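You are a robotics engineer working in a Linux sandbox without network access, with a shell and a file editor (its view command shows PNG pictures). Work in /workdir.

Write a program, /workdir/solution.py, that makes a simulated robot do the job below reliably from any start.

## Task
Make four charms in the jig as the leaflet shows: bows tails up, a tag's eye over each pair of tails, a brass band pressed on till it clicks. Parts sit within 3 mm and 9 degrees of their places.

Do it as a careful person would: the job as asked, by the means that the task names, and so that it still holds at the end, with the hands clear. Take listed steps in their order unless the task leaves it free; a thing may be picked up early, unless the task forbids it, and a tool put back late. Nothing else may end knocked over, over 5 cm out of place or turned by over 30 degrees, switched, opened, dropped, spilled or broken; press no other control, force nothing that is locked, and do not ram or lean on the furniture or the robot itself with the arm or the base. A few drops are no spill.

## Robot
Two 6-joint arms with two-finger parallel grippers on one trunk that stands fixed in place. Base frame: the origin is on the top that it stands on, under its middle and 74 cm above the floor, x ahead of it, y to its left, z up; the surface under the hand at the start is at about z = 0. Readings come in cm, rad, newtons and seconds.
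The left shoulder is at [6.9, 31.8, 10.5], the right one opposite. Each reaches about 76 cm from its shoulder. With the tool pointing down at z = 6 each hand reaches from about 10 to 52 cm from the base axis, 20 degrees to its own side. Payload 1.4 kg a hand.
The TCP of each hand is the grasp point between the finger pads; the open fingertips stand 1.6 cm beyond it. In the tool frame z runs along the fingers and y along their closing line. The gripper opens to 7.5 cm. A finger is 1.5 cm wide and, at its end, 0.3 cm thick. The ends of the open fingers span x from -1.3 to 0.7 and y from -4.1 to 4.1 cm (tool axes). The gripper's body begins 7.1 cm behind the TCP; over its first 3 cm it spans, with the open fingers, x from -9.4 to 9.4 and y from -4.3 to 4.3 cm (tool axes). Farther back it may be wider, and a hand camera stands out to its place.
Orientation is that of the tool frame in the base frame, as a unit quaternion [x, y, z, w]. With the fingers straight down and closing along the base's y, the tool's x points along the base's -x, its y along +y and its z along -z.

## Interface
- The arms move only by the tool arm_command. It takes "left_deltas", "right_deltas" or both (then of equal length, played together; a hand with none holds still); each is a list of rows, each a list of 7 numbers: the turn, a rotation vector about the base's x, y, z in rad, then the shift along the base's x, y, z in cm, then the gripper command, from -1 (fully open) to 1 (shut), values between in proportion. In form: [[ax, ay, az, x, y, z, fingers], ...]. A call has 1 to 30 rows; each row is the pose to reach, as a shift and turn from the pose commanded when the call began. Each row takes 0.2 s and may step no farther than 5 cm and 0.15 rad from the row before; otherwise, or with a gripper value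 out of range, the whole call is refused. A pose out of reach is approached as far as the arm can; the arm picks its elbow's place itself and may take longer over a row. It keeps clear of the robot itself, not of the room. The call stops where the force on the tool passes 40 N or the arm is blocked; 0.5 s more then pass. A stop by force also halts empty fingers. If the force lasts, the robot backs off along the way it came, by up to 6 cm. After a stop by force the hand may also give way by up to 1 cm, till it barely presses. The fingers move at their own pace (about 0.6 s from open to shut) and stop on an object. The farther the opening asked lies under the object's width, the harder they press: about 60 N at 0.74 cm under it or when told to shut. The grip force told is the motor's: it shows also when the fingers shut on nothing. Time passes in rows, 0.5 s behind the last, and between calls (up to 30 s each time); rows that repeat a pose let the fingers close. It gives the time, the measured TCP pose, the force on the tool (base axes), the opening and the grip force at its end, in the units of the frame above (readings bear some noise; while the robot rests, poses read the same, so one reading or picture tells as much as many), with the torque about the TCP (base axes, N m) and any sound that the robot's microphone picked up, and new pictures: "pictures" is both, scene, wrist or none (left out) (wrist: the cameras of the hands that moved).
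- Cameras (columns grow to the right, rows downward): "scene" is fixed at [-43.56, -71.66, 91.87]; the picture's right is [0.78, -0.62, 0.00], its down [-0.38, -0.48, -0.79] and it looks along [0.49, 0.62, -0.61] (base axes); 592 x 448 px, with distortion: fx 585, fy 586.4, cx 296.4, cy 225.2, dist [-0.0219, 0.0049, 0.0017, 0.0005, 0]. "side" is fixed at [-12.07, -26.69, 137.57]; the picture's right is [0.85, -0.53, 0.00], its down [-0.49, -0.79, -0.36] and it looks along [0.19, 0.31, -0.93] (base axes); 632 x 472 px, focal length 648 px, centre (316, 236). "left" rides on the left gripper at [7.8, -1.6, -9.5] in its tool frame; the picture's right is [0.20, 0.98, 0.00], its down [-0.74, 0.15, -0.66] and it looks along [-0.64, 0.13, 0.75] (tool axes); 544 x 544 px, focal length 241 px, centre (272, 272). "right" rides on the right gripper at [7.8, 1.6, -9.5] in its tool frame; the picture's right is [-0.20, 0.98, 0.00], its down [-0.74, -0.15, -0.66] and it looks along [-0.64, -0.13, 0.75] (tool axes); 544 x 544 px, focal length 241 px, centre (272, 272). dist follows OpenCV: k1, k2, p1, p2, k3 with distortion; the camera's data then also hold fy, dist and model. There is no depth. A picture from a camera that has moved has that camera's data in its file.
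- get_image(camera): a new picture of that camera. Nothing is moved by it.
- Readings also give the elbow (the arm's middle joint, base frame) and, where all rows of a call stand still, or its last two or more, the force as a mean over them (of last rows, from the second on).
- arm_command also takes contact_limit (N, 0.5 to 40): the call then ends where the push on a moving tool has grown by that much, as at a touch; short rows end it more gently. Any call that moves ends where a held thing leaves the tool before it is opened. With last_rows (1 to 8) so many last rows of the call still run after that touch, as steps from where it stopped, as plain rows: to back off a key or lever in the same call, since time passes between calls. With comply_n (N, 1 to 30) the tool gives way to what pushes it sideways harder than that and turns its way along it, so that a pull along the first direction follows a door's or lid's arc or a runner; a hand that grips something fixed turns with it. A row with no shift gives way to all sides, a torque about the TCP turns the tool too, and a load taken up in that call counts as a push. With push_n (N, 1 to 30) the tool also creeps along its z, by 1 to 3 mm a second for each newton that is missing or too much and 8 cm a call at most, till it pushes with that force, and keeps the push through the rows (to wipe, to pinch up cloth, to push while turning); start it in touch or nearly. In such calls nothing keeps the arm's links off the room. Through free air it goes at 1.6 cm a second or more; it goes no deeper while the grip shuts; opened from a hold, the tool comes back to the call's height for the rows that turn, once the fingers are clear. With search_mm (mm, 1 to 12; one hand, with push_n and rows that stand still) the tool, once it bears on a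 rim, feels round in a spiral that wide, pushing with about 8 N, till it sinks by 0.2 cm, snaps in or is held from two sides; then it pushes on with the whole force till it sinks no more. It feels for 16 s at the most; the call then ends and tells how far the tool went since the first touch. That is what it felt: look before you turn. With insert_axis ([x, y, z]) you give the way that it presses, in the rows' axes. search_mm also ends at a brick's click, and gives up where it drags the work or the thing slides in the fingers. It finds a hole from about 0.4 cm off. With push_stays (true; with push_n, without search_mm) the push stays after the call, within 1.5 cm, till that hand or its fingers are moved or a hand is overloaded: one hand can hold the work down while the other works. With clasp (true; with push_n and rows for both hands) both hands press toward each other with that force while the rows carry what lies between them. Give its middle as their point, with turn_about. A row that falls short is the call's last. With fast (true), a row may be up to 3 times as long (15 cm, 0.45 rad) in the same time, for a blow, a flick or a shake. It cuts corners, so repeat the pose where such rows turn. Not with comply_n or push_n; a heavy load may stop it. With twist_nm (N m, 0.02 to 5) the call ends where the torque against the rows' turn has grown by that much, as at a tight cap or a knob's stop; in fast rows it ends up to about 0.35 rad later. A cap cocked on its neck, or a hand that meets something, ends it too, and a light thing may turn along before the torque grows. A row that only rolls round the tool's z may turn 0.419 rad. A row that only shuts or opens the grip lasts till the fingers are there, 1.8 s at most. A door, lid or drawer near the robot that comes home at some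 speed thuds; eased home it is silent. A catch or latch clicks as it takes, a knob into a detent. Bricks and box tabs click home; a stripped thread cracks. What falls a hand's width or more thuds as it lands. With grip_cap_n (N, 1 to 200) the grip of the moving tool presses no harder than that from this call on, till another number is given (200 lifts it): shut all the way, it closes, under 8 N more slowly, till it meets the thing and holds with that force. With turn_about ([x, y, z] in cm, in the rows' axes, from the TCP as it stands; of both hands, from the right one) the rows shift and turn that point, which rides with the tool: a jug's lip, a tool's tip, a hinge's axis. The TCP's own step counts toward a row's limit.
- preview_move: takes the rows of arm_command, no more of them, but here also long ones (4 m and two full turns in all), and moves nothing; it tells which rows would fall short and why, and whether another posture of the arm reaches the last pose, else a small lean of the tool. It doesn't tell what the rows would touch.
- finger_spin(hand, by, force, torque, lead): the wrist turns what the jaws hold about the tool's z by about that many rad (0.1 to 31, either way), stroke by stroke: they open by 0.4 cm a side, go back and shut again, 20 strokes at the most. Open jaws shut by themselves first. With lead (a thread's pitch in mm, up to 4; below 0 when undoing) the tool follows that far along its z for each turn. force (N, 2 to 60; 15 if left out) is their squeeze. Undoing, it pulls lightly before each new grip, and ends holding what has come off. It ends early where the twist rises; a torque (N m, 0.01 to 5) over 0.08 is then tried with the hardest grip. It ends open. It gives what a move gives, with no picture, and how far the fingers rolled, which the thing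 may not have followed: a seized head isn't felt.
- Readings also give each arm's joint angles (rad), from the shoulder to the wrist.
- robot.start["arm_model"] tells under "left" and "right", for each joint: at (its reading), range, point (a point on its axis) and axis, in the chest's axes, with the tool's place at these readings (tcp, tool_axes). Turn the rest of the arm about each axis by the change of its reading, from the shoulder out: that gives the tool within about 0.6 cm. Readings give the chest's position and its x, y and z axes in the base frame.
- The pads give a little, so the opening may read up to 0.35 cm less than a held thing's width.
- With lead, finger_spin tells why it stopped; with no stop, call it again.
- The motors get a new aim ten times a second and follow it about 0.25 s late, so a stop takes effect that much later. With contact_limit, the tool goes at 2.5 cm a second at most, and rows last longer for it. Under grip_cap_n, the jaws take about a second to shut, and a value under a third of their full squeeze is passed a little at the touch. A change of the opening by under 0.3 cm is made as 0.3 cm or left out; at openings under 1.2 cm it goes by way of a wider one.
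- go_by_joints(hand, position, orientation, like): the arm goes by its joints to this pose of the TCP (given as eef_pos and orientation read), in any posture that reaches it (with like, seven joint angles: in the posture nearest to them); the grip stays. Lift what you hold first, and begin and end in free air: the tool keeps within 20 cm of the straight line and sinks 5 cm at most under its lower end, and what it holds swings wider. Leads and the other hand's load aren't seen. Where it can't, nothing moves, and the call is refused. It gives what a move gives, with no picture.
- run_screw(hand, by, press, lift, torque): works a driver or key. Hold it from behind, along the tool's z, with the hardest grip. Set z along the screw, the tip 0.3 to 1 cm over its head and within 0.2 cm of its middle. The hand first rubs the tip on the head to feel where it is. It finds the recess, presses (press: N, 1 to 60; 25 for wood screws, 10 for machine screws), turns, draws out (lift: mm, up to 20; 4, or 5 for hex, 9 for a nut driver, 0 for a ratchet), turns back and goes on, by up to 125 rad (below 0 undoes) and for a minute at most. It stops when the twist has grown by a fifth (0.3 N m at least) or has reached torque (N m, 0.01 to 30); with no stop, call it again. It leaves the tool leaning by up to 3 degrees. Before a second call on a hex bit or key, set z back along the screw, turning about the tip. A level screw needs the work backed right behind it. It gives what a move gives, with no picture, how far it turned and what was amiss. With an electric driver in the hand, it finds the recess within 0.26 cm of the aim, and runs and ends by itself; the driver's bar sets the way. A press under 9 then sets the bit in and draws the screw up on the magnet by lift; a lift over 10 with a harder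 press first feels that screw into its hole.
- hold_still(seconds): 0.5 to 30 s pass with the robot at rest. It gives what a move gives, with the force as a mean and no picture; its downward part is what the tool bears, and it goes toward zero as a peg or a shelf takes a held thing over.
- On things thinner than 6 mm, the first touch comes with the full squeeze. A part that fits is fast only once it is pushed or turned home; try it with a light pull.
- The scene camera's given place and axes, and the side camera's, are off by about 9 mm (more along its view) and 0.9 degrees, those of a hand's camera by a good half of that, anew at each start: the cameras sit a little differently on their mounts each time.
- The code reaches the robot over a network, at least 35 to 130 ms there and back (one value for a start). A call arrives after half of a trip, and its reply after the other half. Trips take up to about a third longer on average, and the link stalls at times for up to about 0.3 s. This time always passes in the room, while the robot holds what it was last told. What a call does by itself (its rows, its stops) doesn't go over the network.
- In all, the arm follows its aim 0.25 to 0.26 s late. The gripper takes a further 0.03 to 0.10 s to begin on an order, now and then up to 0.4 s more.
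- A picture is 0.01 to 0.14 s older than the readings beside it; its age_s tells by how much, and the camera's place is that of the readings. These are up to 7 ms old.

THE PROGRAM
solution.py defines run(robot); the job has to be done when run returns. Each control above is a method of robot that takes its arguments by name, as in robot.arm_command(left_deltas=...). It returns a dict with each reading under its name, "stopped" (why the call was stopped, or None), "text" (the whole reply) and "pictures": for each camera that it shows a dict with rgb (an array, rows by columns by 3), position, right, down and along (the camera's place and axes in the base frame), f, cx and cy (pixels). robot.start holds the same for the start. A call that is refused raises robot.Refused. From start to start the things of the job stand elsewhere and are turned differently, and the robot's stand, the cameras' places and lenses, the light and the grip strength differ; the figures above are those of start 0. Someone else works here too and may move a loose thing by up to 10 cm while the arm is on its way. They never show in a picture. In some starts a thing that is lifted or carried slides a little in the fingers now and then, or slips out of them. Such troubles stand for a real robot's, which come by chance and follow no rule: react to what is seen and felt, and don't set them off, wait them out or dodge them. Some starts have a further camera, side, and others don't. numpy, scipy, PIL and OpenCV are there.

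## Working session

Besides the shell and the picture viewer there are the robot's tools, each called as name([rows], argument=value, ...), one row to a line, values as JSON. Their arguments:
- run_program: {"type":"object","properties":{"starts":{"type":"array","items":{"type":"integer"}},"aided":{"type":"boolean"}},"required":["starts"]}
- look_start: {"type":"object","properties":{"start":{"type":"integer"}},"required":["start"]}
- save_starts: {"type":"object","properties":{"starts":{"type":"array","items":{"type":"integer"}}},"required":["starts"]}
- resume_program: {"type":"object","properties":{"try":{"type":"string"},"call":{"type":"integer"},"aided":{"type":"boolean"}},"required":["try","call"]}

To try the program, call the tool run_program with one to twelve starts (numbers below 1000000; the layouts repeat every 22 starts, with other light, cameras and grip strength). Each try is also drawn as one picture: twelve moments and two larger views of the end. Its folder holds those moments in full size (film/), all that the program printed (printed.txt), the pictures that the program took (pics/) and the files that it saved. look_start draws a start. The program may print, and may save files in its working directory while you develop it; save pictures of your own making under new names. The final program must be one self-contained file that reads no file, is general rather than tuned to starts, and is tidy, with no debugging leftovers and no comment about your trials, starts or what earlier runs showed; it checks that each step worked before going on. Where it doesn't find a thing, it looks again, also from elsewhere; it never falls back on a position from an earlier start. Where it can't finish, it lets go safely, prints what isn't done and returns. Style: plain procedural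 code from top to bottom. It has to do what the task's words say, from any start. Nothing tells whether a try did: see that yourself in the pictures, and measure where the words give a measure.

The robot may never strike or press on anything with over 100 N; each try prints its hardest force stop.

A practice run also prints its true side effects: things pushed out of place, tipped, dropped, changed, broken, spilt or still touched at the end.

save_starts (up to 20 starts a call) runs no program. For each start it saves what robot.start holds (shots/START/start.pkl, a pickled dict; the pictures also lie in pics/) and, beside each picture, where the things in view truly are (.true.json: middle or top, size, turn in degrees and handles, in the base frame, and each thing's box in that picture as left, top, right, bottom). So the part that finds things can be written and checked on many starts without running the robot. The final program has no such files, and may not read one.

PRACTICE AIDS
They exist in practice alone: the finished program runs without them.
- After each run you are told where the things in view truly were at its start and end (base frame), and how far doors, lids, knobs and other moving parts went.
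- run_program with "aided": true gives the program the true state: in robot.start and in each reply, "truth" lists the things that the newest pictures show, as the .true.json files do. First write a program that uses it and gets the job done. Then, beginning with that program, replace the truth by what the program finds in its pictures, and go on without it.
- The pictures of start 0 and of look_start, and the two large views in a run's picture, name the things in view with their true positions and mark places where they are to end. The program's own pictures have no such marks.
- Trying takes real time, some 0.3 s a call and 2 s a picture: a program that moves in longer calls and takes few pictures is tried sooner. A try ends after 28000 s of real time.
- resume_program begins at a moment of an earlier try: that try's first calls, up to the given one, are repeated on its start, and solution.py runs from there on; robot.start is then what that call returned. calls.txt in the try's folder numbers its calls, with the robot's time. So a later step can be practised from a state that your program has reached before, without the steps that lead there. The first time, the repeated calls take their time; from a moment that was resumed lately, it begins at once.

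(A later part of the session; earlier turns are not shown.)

```bash
cd /workdir; cat src/a_arm.py src/b_shapes.py
```

```text
"""Makes four bow charms in the jig: bow, tag, brass band, in the leaflet's order.

Lengths are in cm and angles in rad; a pose is a 4 x 4 matrix. The hand cameras
match the edges of known shapes, and one Kalman filter turns these matches into
the places of the things and the errors of the arms' joints.
"""
import cv2
import numpy as np
from scipy.spatial.transform import Rotation

HANDS = ('left', 'right')
SIDE = {'left': 1, 'right': -1}
DEG = np.pi / 180
EYE = np.eye(4)
inv = np.linalg.inv
norm = np.linalg.norm

world = {}      # the robot, its last reply and the filter's covariance
arms = {}       # per hand: readings, command, joint errors, camera mount
things = {}     # per thing: kind, pose, and the hand that holds it, if any


# ---------------------------------------------------------------- poses

def shift(x=0.0, y=0.0, z=0.0):
    T = np.eye(4)
    T[:3, 3] = x, y, z
    return T


def turn(axis, angle):
    i, j = {'x': (1, 2), 'y': (2, 0), 'z': (0, 1)}[axis]
    T = np.eye(4)
    T[i, i] = T[j, j] = np.cos(angle)
    T[j, i] = np.sin(angle)
    T[i, j] = -T[j, i]
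    return T


def to_pose(v):
    """The pose with rotation vector v[:3] and position v[3:]."""
    T = shift(*v[3:])
    T[:3, :3] = cv2.Rodrigues(np.array(v[:3], float))[0]
    return T


def to_vector(T):
    return np.r_[Rotation.from_matrix(T[:3, :3]).as_rotvec(), T[:3, 3]]


def apply(T, points):
    return np.asarray(points, float) @ T[:3, :3].T + T[:3, 3]


def apart(a, b):
    return norm((a - b)[:2, 3])


def yaw_of(T):
    return np.arctan2(-T[0, 1], T[1, 1])


def downward(yaw=0.0, lean=0.0):
    """Fingers down; at yaw 0 the camera is on the robot's side, and lean > 0 lowers it."""
    return turn('z', yaw) @ turn('y', np.pi - lean)


# ---------------------------------------------------------------- arms

UPPER, FORE, BEND, DROP = 26.41, 25.22, 0.2402, 7.4
WRIST = np.array([-4.4, 0, -16.63])
LIMITS = np.array([[-2.5, 2.5], [-1.536, 2.059], [0.035, 3.054],
                   [-1.536, 1.536], [0.035, 3.107], [-2.059, 2.059]])


def base_of(hand):
    return np.array([6.0, 30.0 * SIDE[hand], 10.5])


def links(hand, q):
    """The frames of the shoulder, the elbow, the forearm's end and the tool."""
    shoulder = shift(*base_of(hand)) @ turn('z', q[0]) @ shift(x=2)
    elbow = shoulder @ turn('y', q[1]) @ shift(z=UPPER)
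    end = elbow @ turn('y', q[2] - BEND) @ shift(z=FORE)
    wrist = end @ turn('y', q[3] + BEND) @ shift(z=DROP)
    tool = wrist @ turn('x', q[4] - np.pi / 2) @ turn('z', q[5]) @ shift(*-WRIST)
    return shoulder, elbow, end, tool


def forward(hand, q):
    return links(hand, q)[3]


def joints(hand, T):
    """The joint angles for a tool pose; out of reach, those of the stretched arm."""
    w = apply(T, WRIST) - base_of(hand)
    swing = np.arctan2(w[1], w[0])
    M = turn('z', -swing) @ T
    pitch = np.arctan2(M[0, 2], M[2, 2]) % (2 * np.pi)
    r = np.hypot(w[0], w[1]) - 2 - DROP * np.sin(pitch)
    z = w[2] - DROP * np.cos(pitch)
    fold = np.arccos(np.clip((r * r + z * z - UPPER ** 2 - FORE ** 2) / (2 * UPPER * FORE), -1, 1))
    lift = np.arctan2(r, z) - np.arctan2(FORE * np.sin(fold), UPPER + FORE * np.cos(fold))
    return np.array([swing, lift, fold + BEND, pitch - lift - fold - BEND,
                     np.arccos(np.clip(M[1, 2], -1, 1)), np.arctan2(M[1, 0], M[1, 1])])


def within_limits(hand, q, spare):
    """The nearest joint angles that keep the motors that far from their ends."""
    bias = arms[hand]['bias']
    return np.clip(q, LIMITS[:, 0] + bias + spare, LIMITS[:, 1] + bias - spare)


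def spare_of(hand, q):
    """How far the joints are from their ends, and the elbow from being stretched."""
    read = q - arms[hand]['bias']
    return np.r_[read - LIMITS[:, 0], LIMITS[:, 1] - read, read[2] - BEND - 0.25]


def grip_for(gap):
    return float(np.clip(1 - gap / 3.76, -1, 1))


def require(condition, trouble):
    if not condition:
        raise RuntimeError(trouble)


def take_readings(reply):
    world['reply'] = reply
    world['clicked'] = world.get('clicked') or 'snap' in str(reply.get('heard'))
    for hand in HANDS:
        read = shift(*reply[hand + '_eef_pos'])
        read[:3, :3] = Rotation.from_quat(reply[hand + '_orientation']).as_matrix()
        arms[hand].update(read=read, q=joints(hand, read), gap=reply[hand + '_finger_gap'],
                          force=np.array(reply[hand + '_contact_force']))


def play(paths, may_stop=False, **options):
    """Sends each hand in paths through its list of poses, given in the motors' terms."""
    count = max(len(path) for path in paths.values())
    for first in range(0, count, 30):
        last = min(first + 30, count)
        rows = {}
        for hand, path in paths.items():
            arm = arms[hand]
            part = [path[min(k, len(path) - 1)] for k in range(first, last)]
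            rows[hand + '_deltas'] = [[*map(float, to_vector(T @ inv(arm['aim']))[:3]),
                                       *map(float, (T - arm['aim'])[:3, 3]), arm['grip']] for T in part]
            arm['aim'] = part[-1]
        wanted = {k: v for k, v in options.items() if k != 'pictures' or last == count}
        reply = world['robot'].arm_command(**rows, **wanted)
        take_readings(reply)
        if reply['stopped'] or 'out of reach' in reply['text']:
            for arm in arms.values():
                arm['aim'] = arm['read']
            require(may_stop, 'the arm was stopped')
            break
    return reply


def joint_path(hand, stops, pace=1.0):
    """Rows that take the arm through these joint angles, easing in and out."""
    q = [joints(hand, arms[hand]['aim']), *(within_limits(hand, stop, 0.01) - arms[hand]['bias'] for stop in stops)]
    q = np.vstack([np.linspace(a, b, 25) for a, b in zip(q, q[1:])])
    poses = [forward(hand, row) for row in q]
    steps = [to_vector(inv(a) @ b) for a, b in zip(poses, poses[1:])]
    way = np.cumsum([0] + [max(norm(s[:3]) / 0.145, norm(s[3:]) / 4.8, 1e-9) / pace for s in steps])
    count = int(np.ceil(way[-1])) + 1
    speed = np.minimum(1, np.minimum(np.arange(count) + 0.5, np.arange(count)[::-1] + 0.5))
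    marks = np.cumsum(speed) / speed.sum() * way[-1]
    return [forward(hand, [np.interp(m, way, column) for column in q.T]) for m in marks]


def line_path(hand, goal, step=2.0):
    """Rows that take the command straight to goal."""
    aim = arms[hand]['aim']
    v = to_vector(inv(aim) @ goal)
    count = int(np.ceil(max(norm(v[:3]) / 0.1, norm(v[3:]) / step, 1e-9)))
    return [aim @ to_pose(v * (k + 1) / count) for k in range(count)]


def polar(hand, swing, radius, height, lean=0.0):
    """The joint angles of a pose that faces away from the arm's base."""
    T = shift(*base_of(hand)[:2], height) @ turn('z', swing) @ shift(x=radius) @ downward(0, lean)
    return within_limits(hand, joints(hand, T), 0.06)


# ---------------------------------------------------------------- shapes
# A shape is a set of boxes, which hide things and must be kept clear of, and a
# table of points on its edges. A row of that table holds: the point, the edge's
# direction, its outward side, the change of colour to that side (0: any), when
# it is an outline (1: its wall faces the camera, -1: faces away, 0: always) and,
# for a point on the axis of a round rod, the rod's radius and the angle round its end.

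ANY, DARKER, LIGHTER = (0, 0, 0), (-0.58, -0.58, -0.58), (0.58, 0.58, 0.58)
GREENER, REDDER, BLUER = (-0.7, 0.7, 0), (0.7, -0.7, 0), (-0.4, -0.2, 0.9)
STATIONS = (9.9, 3.3, -3.3, -9.9)
POCKET_X, SADDLE_X, PLATE, SEAT, TAIL_TOP = 2.05, -1.9, 0.8, 2.6, 4.8
EYE_X = 1.9
FIXTURES = ('jig', 'holder', 'rest')
SLOTS = [(x, y) for x in (-3.2, 3.2) for y in (3.6, -3.6)]
BERTHS = [(-3.0, y) for y in (6.6, 2.2, -2.2, -6.6)]


def box(x0, x1, y0, y1, z0, z1):
    return [[x0, y0, z0], [x1, y1, z1]]


def edge(a, b, out, colour, when=0, spacing=0.45):
    a, b = np.array(a, float), np.array(b, float)
    count = max(1, round(norm(b - a) / spacing) - 1)
    return [[*(a + (b - a) * (k + 1) / (count + 1)), *(b - a), *out, *colour, when, 0, 0]
            for k in range(count)]


def rim(x0, x1, y0, y1, z, colour, when=0):
    corners = [(x0, y0, z), (x0, y1, z), (x1, y1, z), (x1, y0, z)]
    sides = [(-1, 0, 0), (0, 1, 0), (1, 0, 0), (0, -1, 0)]
    return [row for k in range(4) for row in edge(corners[k], corners[(k + 1) % 4], sides[k], colour, when)]


def arc(x, y, z, radius, colour, when=0, angles=range(0, 360, 30)):
    return [[x + radius * c, y + radius * s, z, -s, c, 0, c, s, 0, *colour, when, 0, 0]
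            for c, s in ((np.cos(a * DEG), np.sin(a * DEG)) for a in angles)]


def rod(heights, radius, colour, angles=(0, 180)):
    return [[0, 0, z, 0, 0, 1, 0, 0, 0, *colour, 0, radius, a * DEG] for z in heights for a in angles]


def slab(x, y, height):
    return rim(-x, x, -y, y, height, GREENER, -1) + rim(-x, x, -y, y, 0, GREENER, 1)


def jig_shape():
    boxes, edges = [box(-4.25, 4.25, -15, 15, 0, PLATE)], slab(4.25, 15, PLATE)
    edges += rim(-4.055, -2.945, -5.52, 5.52, PLATE, ANY)
    for x in (-3.25, 3.25):
        for y in (-14, 14):
            boxes.append(box(x - 0.4, x + 0.4, y - 0.4, y + 0.4, PLATE, 1.02))
            edges += arc(x, y, 1.02, 0.41, LIGHTER, -1)
    for y in STATIONS:
        x0, x1 = SADDLE_X - 0.55, SADDLE_X + 0.55
        boxes += [box(POCKET_X - 1, POCKET_X + 1, y - 2.9, y + 2.9, PLATE, 1.7),
                  box(x0, x1, y - 1.4, y + 1.4, PLATE, SEAT),
                  box(x0, x1, y - 1.4, y - 1, SEAT, 3.3), box(x0, x1, y + 1, y + 1.4, SEAT, 3.3)]
        edges += rim(POCKET_X - 1, POCKET_X + 1, y - 2.9, y + 2.9, 1.7, DARKER)
        edges += rim(x0, x1, y - 1, y + 1, SEAT, DARKER)[:3] + rim(x0, x1, y - 1, y + 1, SEAT, DARKER)[4:7]
        for side in (-1, 1):
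            edges += edge((x0, y + side * 1.4, 3.3), (x1, y + side * 1.4, 3.3), (0, side, 0), DARKER, 0, 0.3)
    return boxes, edges


def holder_shape():
    edges = slab(5.2, 7.2, 1.6)
    for x, y in SLOTS:
        edges += rim(x - 0.6, x + 0.6, y - 2.5, y + 2.5, 1.6, LIGHTER, 1)
    return [box(-5.2, 5.2, -7.2, 7.2, 0, 1.6)], edges


def rest_shape():
    boxes = [box(-6.6, 6.6, -8.8, 8.8, 0, 0.8)] + [box(x - 0.3, x + 0.3, -8.3, 8.3, 0.8, 1.8) for x in (-4.8, -1.3)]
    return boxes, slab(6.6, 8.8, 0.8)


def leaflet_shape():
    slope = np.tan(30 * DEG)
    edges = edge((0, -21, 0.15), (0, 21, 0.15), (-1, 0, 0), GREENER, 0, 1.0)
    for y in (-21.05, 21.05):
        edges += edge((0, y, 0.15), (10 * slope, y, 10.15), (0, np.sign(y), 0), GREENER, 0, 0.7)
    return [box(z * slope, 19.5, -21, 21, z, z + 1.5) for z in np.arange(0, 26, 1.5)], edges


def bow_shape():
    edges = rod(np.arange(2.3, 3.6, 0.2), 0.2, GREENER) + rod([3.64], 0.2, GREENER, (60, 90, 120))
    edges += rod(np.arange(0.9, 1.7, 0.2), 0.36, REDDER)
    return [box(-0.4, 0.4, -2.3, 2.3, 0, 1.8), box(-0.22, 0.22, -0.22, 0.22, 1.8, 4.0)], edges


def tag_shape():
    edges = []
    for z, when in ((0, 1), (0.3, -1)):
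        for side in (-1, 1):
            edges += edge((-1.8, side * 0.9, z), (1.8, side * 0.9, z), (0, side, 0), GREENER, when, 0.3)
            edges += arc(side * 1.7, 0, z, 0.9, GREENER, when, np.arange(-75, 76, 15) + 90 - side * 90)
    return [box(-2.4, 2.4, -0.8, 0.8, 0, 0.3)], edges


def band_shape():
    edges = arc(0, 0, 0.92, 0.59, BLUER, 0, range(0, 360, 15)) + arc(0, 0, 0.06, 0.59, BLUER, 1, range(0, 360, 30))
    edges += arc(0, 0, 0.9, 0.27, LIGHTER)
    return [box(-0.55, 0.55, -0.55, 0.55, 0, 0.95)], edges


SHAPES = {kind: tuple(np.array(rows, float) for rows in make())
          for kind, make in (('jig', jig_shape), ('holder', holder_shape), ('rest', rest_shape),
                             ('leaflet', leaflet_shape), ('bow', bow_shape), ('tag', tag_shape),
                             ('band', band_shape))}


def circle(radius, z, x=0.0):
    return np.array([(x + radius * np.cos(a), radius * np.sin(a), z) for a in np.arange(12) * 30 * DEG])


# Per part: points round each of its convex pieces that show its colour.
LOOP = np.array([(0.3 * np.cos(b), 1.2 + 0.88 * np.sin(b) * np.cos(a), 0.9 + 0.78 * np.sin(b) * np.sin(a))
                 for a in np.arange(0, 360, 30) * DEG for b in np.arange(30, 151, 30) * DEG])
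HULLS = {'bow': (LOOP, LOOP * [1, -1, 1], np.vstack([circle(0.18, 1.8), circle(0.18, 3.8)])),
         'tag': (np.vstack([circle(0.85, z, x) for x in (-1.7, 0, 1.7) for z in (0, 0.3)]),),
         'band': (np.vstack([circle(0.6, 0), circle(0.6, 1)]),)}

# Corners of the two fingers of the right hand, y counted outward from the pad; the left hand is its mirror image.
FINGERS = np.array([
    [[0.54, 0.027, 1.547], [0.615, 0.276, 1.556], [0.66, 0.76, -1.265], [0.702, 2.366, -5.161],
     [-0.675, -0.025, 1.327], [-3.902, 0.129, -2.667]],
    [[0.522, 0.026, 1.545], [0.601, 0.286, 1.553], [0.609, 0.768, -1.171], [0.597, 2.441, -5.167],
     [-0.608, -0.028, 1.404], [-4.061, 0.138, -2.484]]])
TIP = 1.6


def finger_edges(hand, gap):
    rows = []
    for corners, side, inner_gap in zip(FINGERS, (-SIDE[hand], SIDE[hand]), (4.8, 0.8)):
        c = (corners + [0, gap / 2, 0]) * [1, side, 1]
        rows += edge(c[0], c[1], (0, 0, 1), ANY, 0, 0.08)
        rows += edge(c[1], c[2], (0, side, 0), ANY, 0, 0.22) + edge(c[2], c[3], (0, side, 0), ANY, 0, 0.3)
        if gap > inner_gap:
            rows += edge(c[0], c[4], (0, -side, 0), ANY, 0, 0.25) + edge(c[4], c[5], (0, -side, 0), ANY, 0, 0.35)
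    return np.array(rows)
```

```bash
cd /workdir; cat src/c_see.py
```

```text
# ---------------------------------------------------------------- pictures

def view_of(hand, picture):
    """A picture with the arm's readings and its maps of colour."""
    rgb = picture['rgb'].astype(np.float32)
    soft = cv2.GaussianBlur(rgb, (0, 0), 0.8)
    total = soft.sum(2) + 15
    return dict(hand=hand, rgb=rgb, q=arms[hand]['q'], gap=arms[hand]['gap'], f=picture['f'],
                centre=np.array([picture['cx'], picture['cy']]) - 0.5, light=total / 3,
                red=(soft[..., 0] - soft[..., 1]) / total, yellow=(soft[..., 1] - soft[..., 2]) / total)


def colour_mask(view, colour):
    red, yellow = view['red'], view['yellow']
    if colour == 'green':
        return (red < -0.2) & (yellow > 0.04)
    if colour == 'grey':
        return (abs(red) < 0.1) & (abs(yellow) < 0.05) & (view['light'] > 45)
    if colour == 'wood':
        return (red > 0.02) & (red + 2 * yellow > 0.17)
    if colour == 'brass':
        return (red > -0.05) & (yellow > 0.18)
    if colour == 'brass on red':
        return (red > 0) & (yellow > 0.1)
    return red > 0.3


def pixels(view, points):
    return points[..., :2] / np.maximum(points[..., 2:], 0.5) * view['f'] + view['centre']


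def tool_pose(hand, q=None):
    """Where the tool truly is, as far as the filter knows."""
    arm = arms[hand]
    return forward(hand, (arm['q'] if q is None else q) + arm['bias'] + arm['play'])


def pose_of(name):
    thing = things[name]
    return tool_pose(thing['hand']) @ thing['pose'] if thing['hand'] else thing['pose']


def camera_pose(view):
    return tool_pose(view['hand'], view['q']) @ arms[view['hand']]['mount']


def corners_of(boxes):
    return np.array([[b[i, 0], b[j, 1], b[k, 2]] for b in boxes for i in (0, 1) for j in (0, 1) for k in (0, 1)])


def gripper_mask(view):
    """True where the hand's own fingers and body fill the picture."""
    if 'mask' not in view:
        finger = np.array([[0.7, -0.05, 1.62], [0.7, 0.36, 1.62], [-0.75, -0.05, 1.55], [0.7, 2.6, -5.2],
                           [0.7, -0.05, -6.5], [-4.1, -0.05, -2.4], [-7, 0, -7], [-7, 3, -7], [0.7, 2.6, -6.5]])
        hulls = [(finger + [0, view['gap'] / 2, 0]) * [1, side, 1] for side in (-1, 1)]
        hulls.append(corners_of(np.array([box(-9, 1, -6, 6, -14, -6)])))
        mask = np.zeros(view['light'].shape, np.uint8)
        for hull in hulls:
            uv = pixels(view, apply(inv(arms[view['hand']]['mount']), hull))
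            cv2.fillConvexPoly(mask, cv2.convexHull(np.rint(uv).astype(np.int32)), 1)
        view['mask'] = cv2.dilate(mask, np.ones((3, 3))) > 0
    return view['mask']


def in_sight(view, uv):
    at = np.rint(uv).astype(int)
    inside = ((at >= 4) & (at < np.array(view['light'].shape[::-1]) - 4)).all(-1)
    at = at * inside[..., None]
    return inside & ~gripper_mask(view)[at[..., 1], at[..., 0]]


def behind(points, eye, boxes):
    """True for the points that one of the boxes hides from the eye."""
    ray = (eye - points)[:, None] + 1e-9
    a = (boxes[:, 0] + 0.03 - points[:, None]) / ray
    b = (boxes[:, 1] - 0.03 - points[:, None]) / ray
    enter, leave = np.minimum(a, b).max(2), np.maximum(a, b).min(2)
    return ((enter < leave) & (enter > 0) & (enter < 1)).any(1)


def outline(view, edges, X):
    """Of edges at pose X before the camera: the points on view, their outward normals in the picture, their colours."""
    point, along, out, colour = (edges[:, k:k + 3].copy() for k in (0, 3, 6, 9))
    when, radius, angle = edges[:, 12:].T
    ray = inv(X)[:3, 3] - point
    ray /= norm(ray, axis=1)[:, None]
    r = radius > 0
    across = np.cross(along[r], ray[r])
    across /= norm(across, axis=1)[:, None] + 1e-9
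    out[r] = np.cos(angle[r, None]) * across + np.sin(angle[r, None]) * np.cross(ray[r], across)
    along[r] = np.cross(ray[r], out[r])
    point += radius[:, None] * out
    uv = pixels(view, apply(X, point))
    normal = (pixels(view, apply(X, point + 1e-3 * along)) - uv)[:, ::-1] * [1, -1]
    normal *= np.sign(((pixels(view, apply(X, point + 1e-3 * out)) - uv) * normal).sum(1))[:, None]
    normal /= norm(normal, axis=1)[:, None] + 1e-12
    shown = (when * (ray * out).sum(1) >= 0) & (apply(X, point)[:, 2] > 2)
    return point[shown], normal[shown], colour[shown]


def nearest_steps(view, uv, normal, colour, reach):
    """Along each normal, the offset and the strength of the best step in colour."""
    s = np.arange(-reach - 2.5, reach + 2.6, 0.5)
    profile = 0
    for k in (-1, 0, 1):
        at = (uv[:, None] + normal[:, None] * s[:, None] + k * (normal[:, ::-1] * [1, -1])[:, None]).astype(np.float32)
        profile = profile + cv2.remap(view['rgb'], at[..., 0], at[..., 1], cv2.INTER_LINEAR, None, cv2.BORDER_REPLICATE) / 3
    taps = (-0.06, -0.25, -0.5, -0.48, 0, 0.48, 0.5, 0.25, 0.06)
    slope = sum(tap * profile[:, k:len(s) - 8 + k] for k, tap in enumerate(taps))
    s = s[4:-4]
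    step = np.where(colour.any(1)[:, None], np.einsum('nsc,nc->ns', slope, colour), norm(slope, axis=2))
    peak = (step[:, 1:-1] >= step[:, :-2]) & (step[:, 1:-1] > step[:, 2:])
    k = np.argmax(peak * step[:, 1:-1] * np.exp(-0.5 * (s[1:-1] / reach) ** 2), 1) + 1
    n = np.arange(len(uv))
    a, b, c = step[n, k - 1], step[n, k], step[n, k + 1]
    return s[k] + np.clip(0.25 * (a - c) / np.minimum(a - 2 * b + c, -1e-6), -0.5, 0.5), b * peak[n, k - 1]


def fit_edges(sights, X0, prior, start, reaches):
    """Moves a shape from pose X0 (before the camera) until its edges meet those in the pictures.

    sights lists (view, edges, test for points that can be seen). Gives the move, its
    covariance, the number of points on view and the share of them that met an edge.
    """
    move, stiffness = np.array(start, float), inv(prior)
    for reach in reaches:
        X = X0 @ to_pose(move)
        found, count = [], 0
        for view, edges, visible in sights:
            point, normal, colour = outline(view, edges, X)
            keep = visible(point, X)
            if keep.sum() < 6:
                return move, prior, 0, 0.0
            point, normal, colour = point[keep], normal[keep], colour[keep]
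            uv = pixels(view, apply(X, point))
            offset, strength = nearest_steps(view, uv, normal, colour, reach)
            found.append(np.c_[point, normal, uv + normal * offset[:, None]][strength > 6])
            count += len(point)
        point, normal, target = np.split(np.vstack(found), [3, 5], axis=1)
        noise = max(0.25, reach / 10) ** 2 * (1 + len(point) / 20)
        for width in np.array([1, 0.5, 0.25, 0.2, 0.2]) * max(reach, 2.5):
            X = X0 @ to_pose(move)
            seen = apply(X, point)
            miss = ((target - pixels(view, seen)) * normal).sum(1)
            pull = np.c_[normal, -(normal * seen[:, :2]).sum(1) / seen[:, 2]] * view['f'] / seen[:, 2:]
            J = np.c_[np.cross(point, pull @ X[:3, :3]), pull @ X0[:3, :3]]
            weighted = J.T / (1 + (miss / width) ** 2) / noise
            covariance = inv(weighted @ J + stiffness)
            move = move + covariance @ (weighted @ miss - stiffness @ move)
    return move, covariance, count, (abs(miss) < 1).sum() / count


def calibrate_mount(hand, views):
    """Finds the camera's true place on the hand from the outlines of the fingers."""
    X0 = inv(arms[hand]['mount'])
    axis = np.arange(-1.5, 1.51, 0.1)
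    shifts = np.stack(np.meshgrid(axis, axis, axis), -1).reshape(-1, 3)
    image = np.mean([cv2.GaussianBlur(np.sqrt(view['rgb']), (0, 0), 1.5) for view in views], 0)
    du, dv = cv2.Sobel(image, -1, 1, 0), cv2.Sobel(image, -1, 0, 1)
    score = 0
    for point, normal, _ in zip(*outline(views[0], finger_edges(hand, views[0]['gap']), X0)):
        u, v = np.clip(np.rint(pixels(views[0], apply(X0, point + shifts))), 0, len(image) - 1).astype(int).T
        score = score + np.minimum(norm(du[v, u] * normal[0] + dv[v, u] * normal[1], axis=1), 3)
    sights = [(view, finger_edges(hand, view['gap']), lambda point, X: np.ones(len(point), bool)) for view in views]
    prior = np.diag([0.02] * 3 + [1.0] * 3) ** 2
    move, _, _, share = fit_edges(sights, X0, prior, np.r_[0, 0, 0, shifts[score.argmax()]], (6, 3, 2))
    arms[hand]['mount'] = inv(X0 @ to_pose(move))
    return share


# ---------------------------------------------------------------- the filter
# Its state has six numbers for each thing (a small move of it) and two sets of six for
# each arm: the joints' lasting bias, and their play, which fades as the arm moves on.

BIAS = np.array([0.01, 0.03, 0.03, 0.04, 0.04, 0.04])
PLAY = np.array([0.003, 0.004, 0.005, 0.006, 0.004, 0.004])
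ON_TABLE = (0.001, 0.001, 0.2, 4.0, 4.0, 0.01)
FIT_ERROR = (0.002, 0.002, 0.002, 0.01, 0.01, 0.01)


def slot(key):
    if key not in world['slots']:
        world['slots'].append(key)
        world['cov'] = np.pad(world['cov'], (0, 6))
    k = 6 * world['slots'].index(key)
    return slice(k, k + 6)


def set_spread(key, spread, pose=EYE):
    s, axes = slot(key), np.kron(np.eye(2), pose[:3, :3])
    world['cov'][s, :] = world['cov'][:, s] = 0
    world['cov'][s, s] = axes.T @ np.diag(np.square(spread)) @ axes


def set_thing(name, pose, spread, hand=None):
    """Notes a thing's pose and how unsure that is, in the base's axes or those of the hand that holds it."""
    things.setdefault(name, {}).update(kind=name.split()[0], pose=pose, hand=hand)
    set_spread(name, spread, pose)


def loosen(name):
    """Allows for a thing having been nudged along the table."""
    world['cov'][slot(name), slot(name)] += np.diag(np.square((0, 0, 0.01, 0.15, 0.15, 0)))


def fade_play(hand, q):
    arm, s = arms[hand], slot((hand, 'play'))
    keep = 0.97 * np.exp(-norm(q - arm['q_seen']) / 0.4) if (q != arm['q_seen']).any() else 1.0
    world['cov'][s, :] *= keep
    world['cov'][:, s] *= keep
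    world['cov'][s, s] += np.diag(PLAY ** 2 * (1 - keep ** 2))
    arm.update(play=arm['play'] * keep, q_seen=q)


def align(view, name, reaches=(8, 4, 2), least=0.55, start=None, search=()):
    """Matches a thing in a picture and, if it fits, lets the filter learn from it.

    The match begins at the expected pose, or at start. While it is poor, it is begun
    anew on rings round that pose, whose radii search lists.
    """
    hand, thing = view['hand'], things[name]
    fade_play(hand, view['q'])
    camera = camera_pose(view)
    pose = pose_of(name)
    H = np.zeros((6, len(world['cov'])))
    H[:, slot(name)] = np.eye(6)
    if not thing['hand']:
        tool = tool_pose(hand, view['q'])
        J = [to_vector(inv(pose) @ tool @ inv(tool_pose(hand, view['q'] + 1e-5 * e)) @ pose) / 1e-5 for e in np.eye(6)]
        H[:, slot((hand, 'bias'))] = H[:, slot((hand, 'play'))] = np.transpose(J)
    prior = H @ world['cov'] @ H.T + np.diag(np.square(FIT_ERROR))
    blockers = [(inv(pose_of(other)) @ pose, SHAPES[things[other]['kind']][0]) for other in things
                if norm(pose_of(other)[:3, 3] - pose[:3, 3]) < 20 and (other != name or name in FIXTURES)]

    def visible(point, X):
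        keep = in_sight(view, pixels(view, apply(X, point)))
        for T, boxes in blockers:
            keep &= ~behind(apply(T, point), apply(T, inv(X)[:3, 3]), boxes)
        return keep

    def fit(aside):
        first = (np.zeros(6) if start is None else to_vector(inv(pose) @ start)) + np.r_[0, 0, 0, aside, 0]
        return fit_edges([(view, SHAPES[thing['kind']][1], visible)], inv(camera) @ pose, prior, first, reaches)

    enough = 0.15 * len(SHAPES[thing['kind']][1])
    move, covariance, count, share = fit((0, 0))
    for radius in search:
        if count >= enough and share < 0.8:
            best = max((fit(radius * np.array([np.cos(a), np.sin(a)])) for a in np.arange(8) * 45 * DEG),
                       key=lambda result: result[3] * (result[2] >= enough))
            if best[3] > share + 0.15:
                move, covariance, count, share = best
    surprise = move @ inv(prior) @ move
    trace('align', name, count, round(share, 2), round(surprise, 1), move, np.sqrt(np.diag(covariance)))
    if count < enough or share < least or (surprise > 60 and (share < 0.8 or count < 60)):
        return False
    gain = world['cov'] @ H.T @ inv(prior)
    change = gain @ move
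    world['cov'] -= gain @ (prior - covariance) @ gain.T
    for key in world['slots']:
        if key in things:
            things[key]['pose'] = things[key]['pose'] @ to_pose(change[slot(key)])
        elif key[0] in HANDS:
            arms[key[0]][key[1]] = arms[key[0]][key[1]] + change[slot(key)]
    return True


# ---------------------------------------------------------------- the table from above

def grid_of(xs, ys):
    return np.stack(np.meshgrid(xs, ys, indexing='ij'), -1)


CELL = 0.5
GRID = grid_of(np.arange(-10, 80, CELL), np.arange(-95, 95, CELL))


def top_map(views, colour, height):
    """Per cell of the grid: 1 where the views show that colour, -1 where another, 0 where unseen."""
    votes, weights = 0, 0
    points = np.dstack([GRID, np.full(GRID.shape[:2], height)])
    for view in views:
        camera = camera_pose(view)
        seen = apply(inv(camera), points)
        uv = pixels(view, seen).astype(np.float32)
        steepness = (camera[2, 3] - height) / norm(seen, axis=2)
        weight = in_sight(view, uv) * (seen[..., 2] > 2) * (steepness > 0.3) * steepness ** 2
        mask = colour_mask(view, colour).astype(np.float32)
        votes = votes + weight * (2 * cv2.remap(mask, uv[..., 0], uv[..., 1], cv2.INTER_LINEAR) - 1)
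        weights = weights + weight
    return (votes / (weights + 0.01)).astype(np.float32)


def plan_view(x, y):
    return [(-x - 1.5, x + 1.5, -y - 1.5, y + 1.5, -1), (-x, x, -y, y, 1)]


# Per thing: its colour, the height at which that is looked for, and the patches that do (1) and don't (-1) have it.
LOOKS = {'jig': ('grey', 1.0, plan_view(4.25, 15)),
         'holder': ('wood', 1.2, plan_view(5.4, 7.4)),
         'rest': ('wood', 0.7, plan_view(6.6, 8.8)),
         'leaflet': ('grey', 0.0, [(-2.5, 5, -26, 26, -1), (0, 12, -21, 21, 1)])}


def best_match(views, name):
    """The score (up to 1) and the pose of the place on the table that looks most like that thing."""
    colour, height, patches = LOOKS[name]
    image = top_map(views, colour, height)
    for known in set(FIXTURES) & set(things) - {name}:
        x, y, _ = apply(inv(pose_of(known)), np.dstack([GRID, image])).transpose(2, 0, 1)
        image[(abs(x) < SHAPES[known][0][0, 1, 0] + 1) & (abs(y) < SHAPES[known][0][0, 1, 1] + 1)] = -1
    half = int(np.hypot(*np.abs(patches[0])[[1, 3]]) / CELL) + 1
    offsets = grid_of(*[np.arange(-half, half + 1) * CELL] * 2)
    best = (-1, EYE)
    for yaw in np.arange(-90, 90, 4) * DEG:
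        x, y = (offsets @ turn('z', yaw)[:2, :2]).transpose(2, 0, 1)
        kernel = np.zeros(x.shape, np.float32)
        for x0, x1, y0, y1, sign in patches:
            kernel[(x >= x0) & (x <= x1) & (y >= y0) & (y <= y1)] = sign
        kernel /= 2 * np.where(kernel > 0, (kernel > 0).sum(), (kernel < 0).sum())
        score = cv2.filter2D(image, -1, kernel, borderType=cv2.BORDER_CONSTANT)
        at = np.unravel_index(score.argmax(), score.shape)
        if score[at] > best[0]:
            best = (score[at], shift(*GRID[at]) @ turn('z', yaw))
    return best


def begin(robot):
    world.clear(), arms.clear(), things.clear()
    world.update(robot=robot, slots=[], cov=np.zeros((0, 0)), count=0, empty=[], green=np.zeros(GRID.shape[:2], bool))
    arms.update({hand: dict(grip=-1.0, bias=np.zeros(6), play=np.zeros(6), failed=[]) for hand in HANDS})
    take_readings(robot.start)
    for hand, arm in arms.items():
        picture = robot.start['pictures'][hand]
        camera = shift(*picture['position'])
        camera[:3, :3] = Rotation.from_matrix(np.transpose([picture[k] for k in ('right', 'down', 'along')])).as_matrix()
        arm.update(aim=arm['read'], mount=inv(arm['read']) @ camera, q_seen=arm['q'])
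        set_spread((hand, 'bias'), BIAS)
        set_spread((hand, 'play'), PLAY)
```

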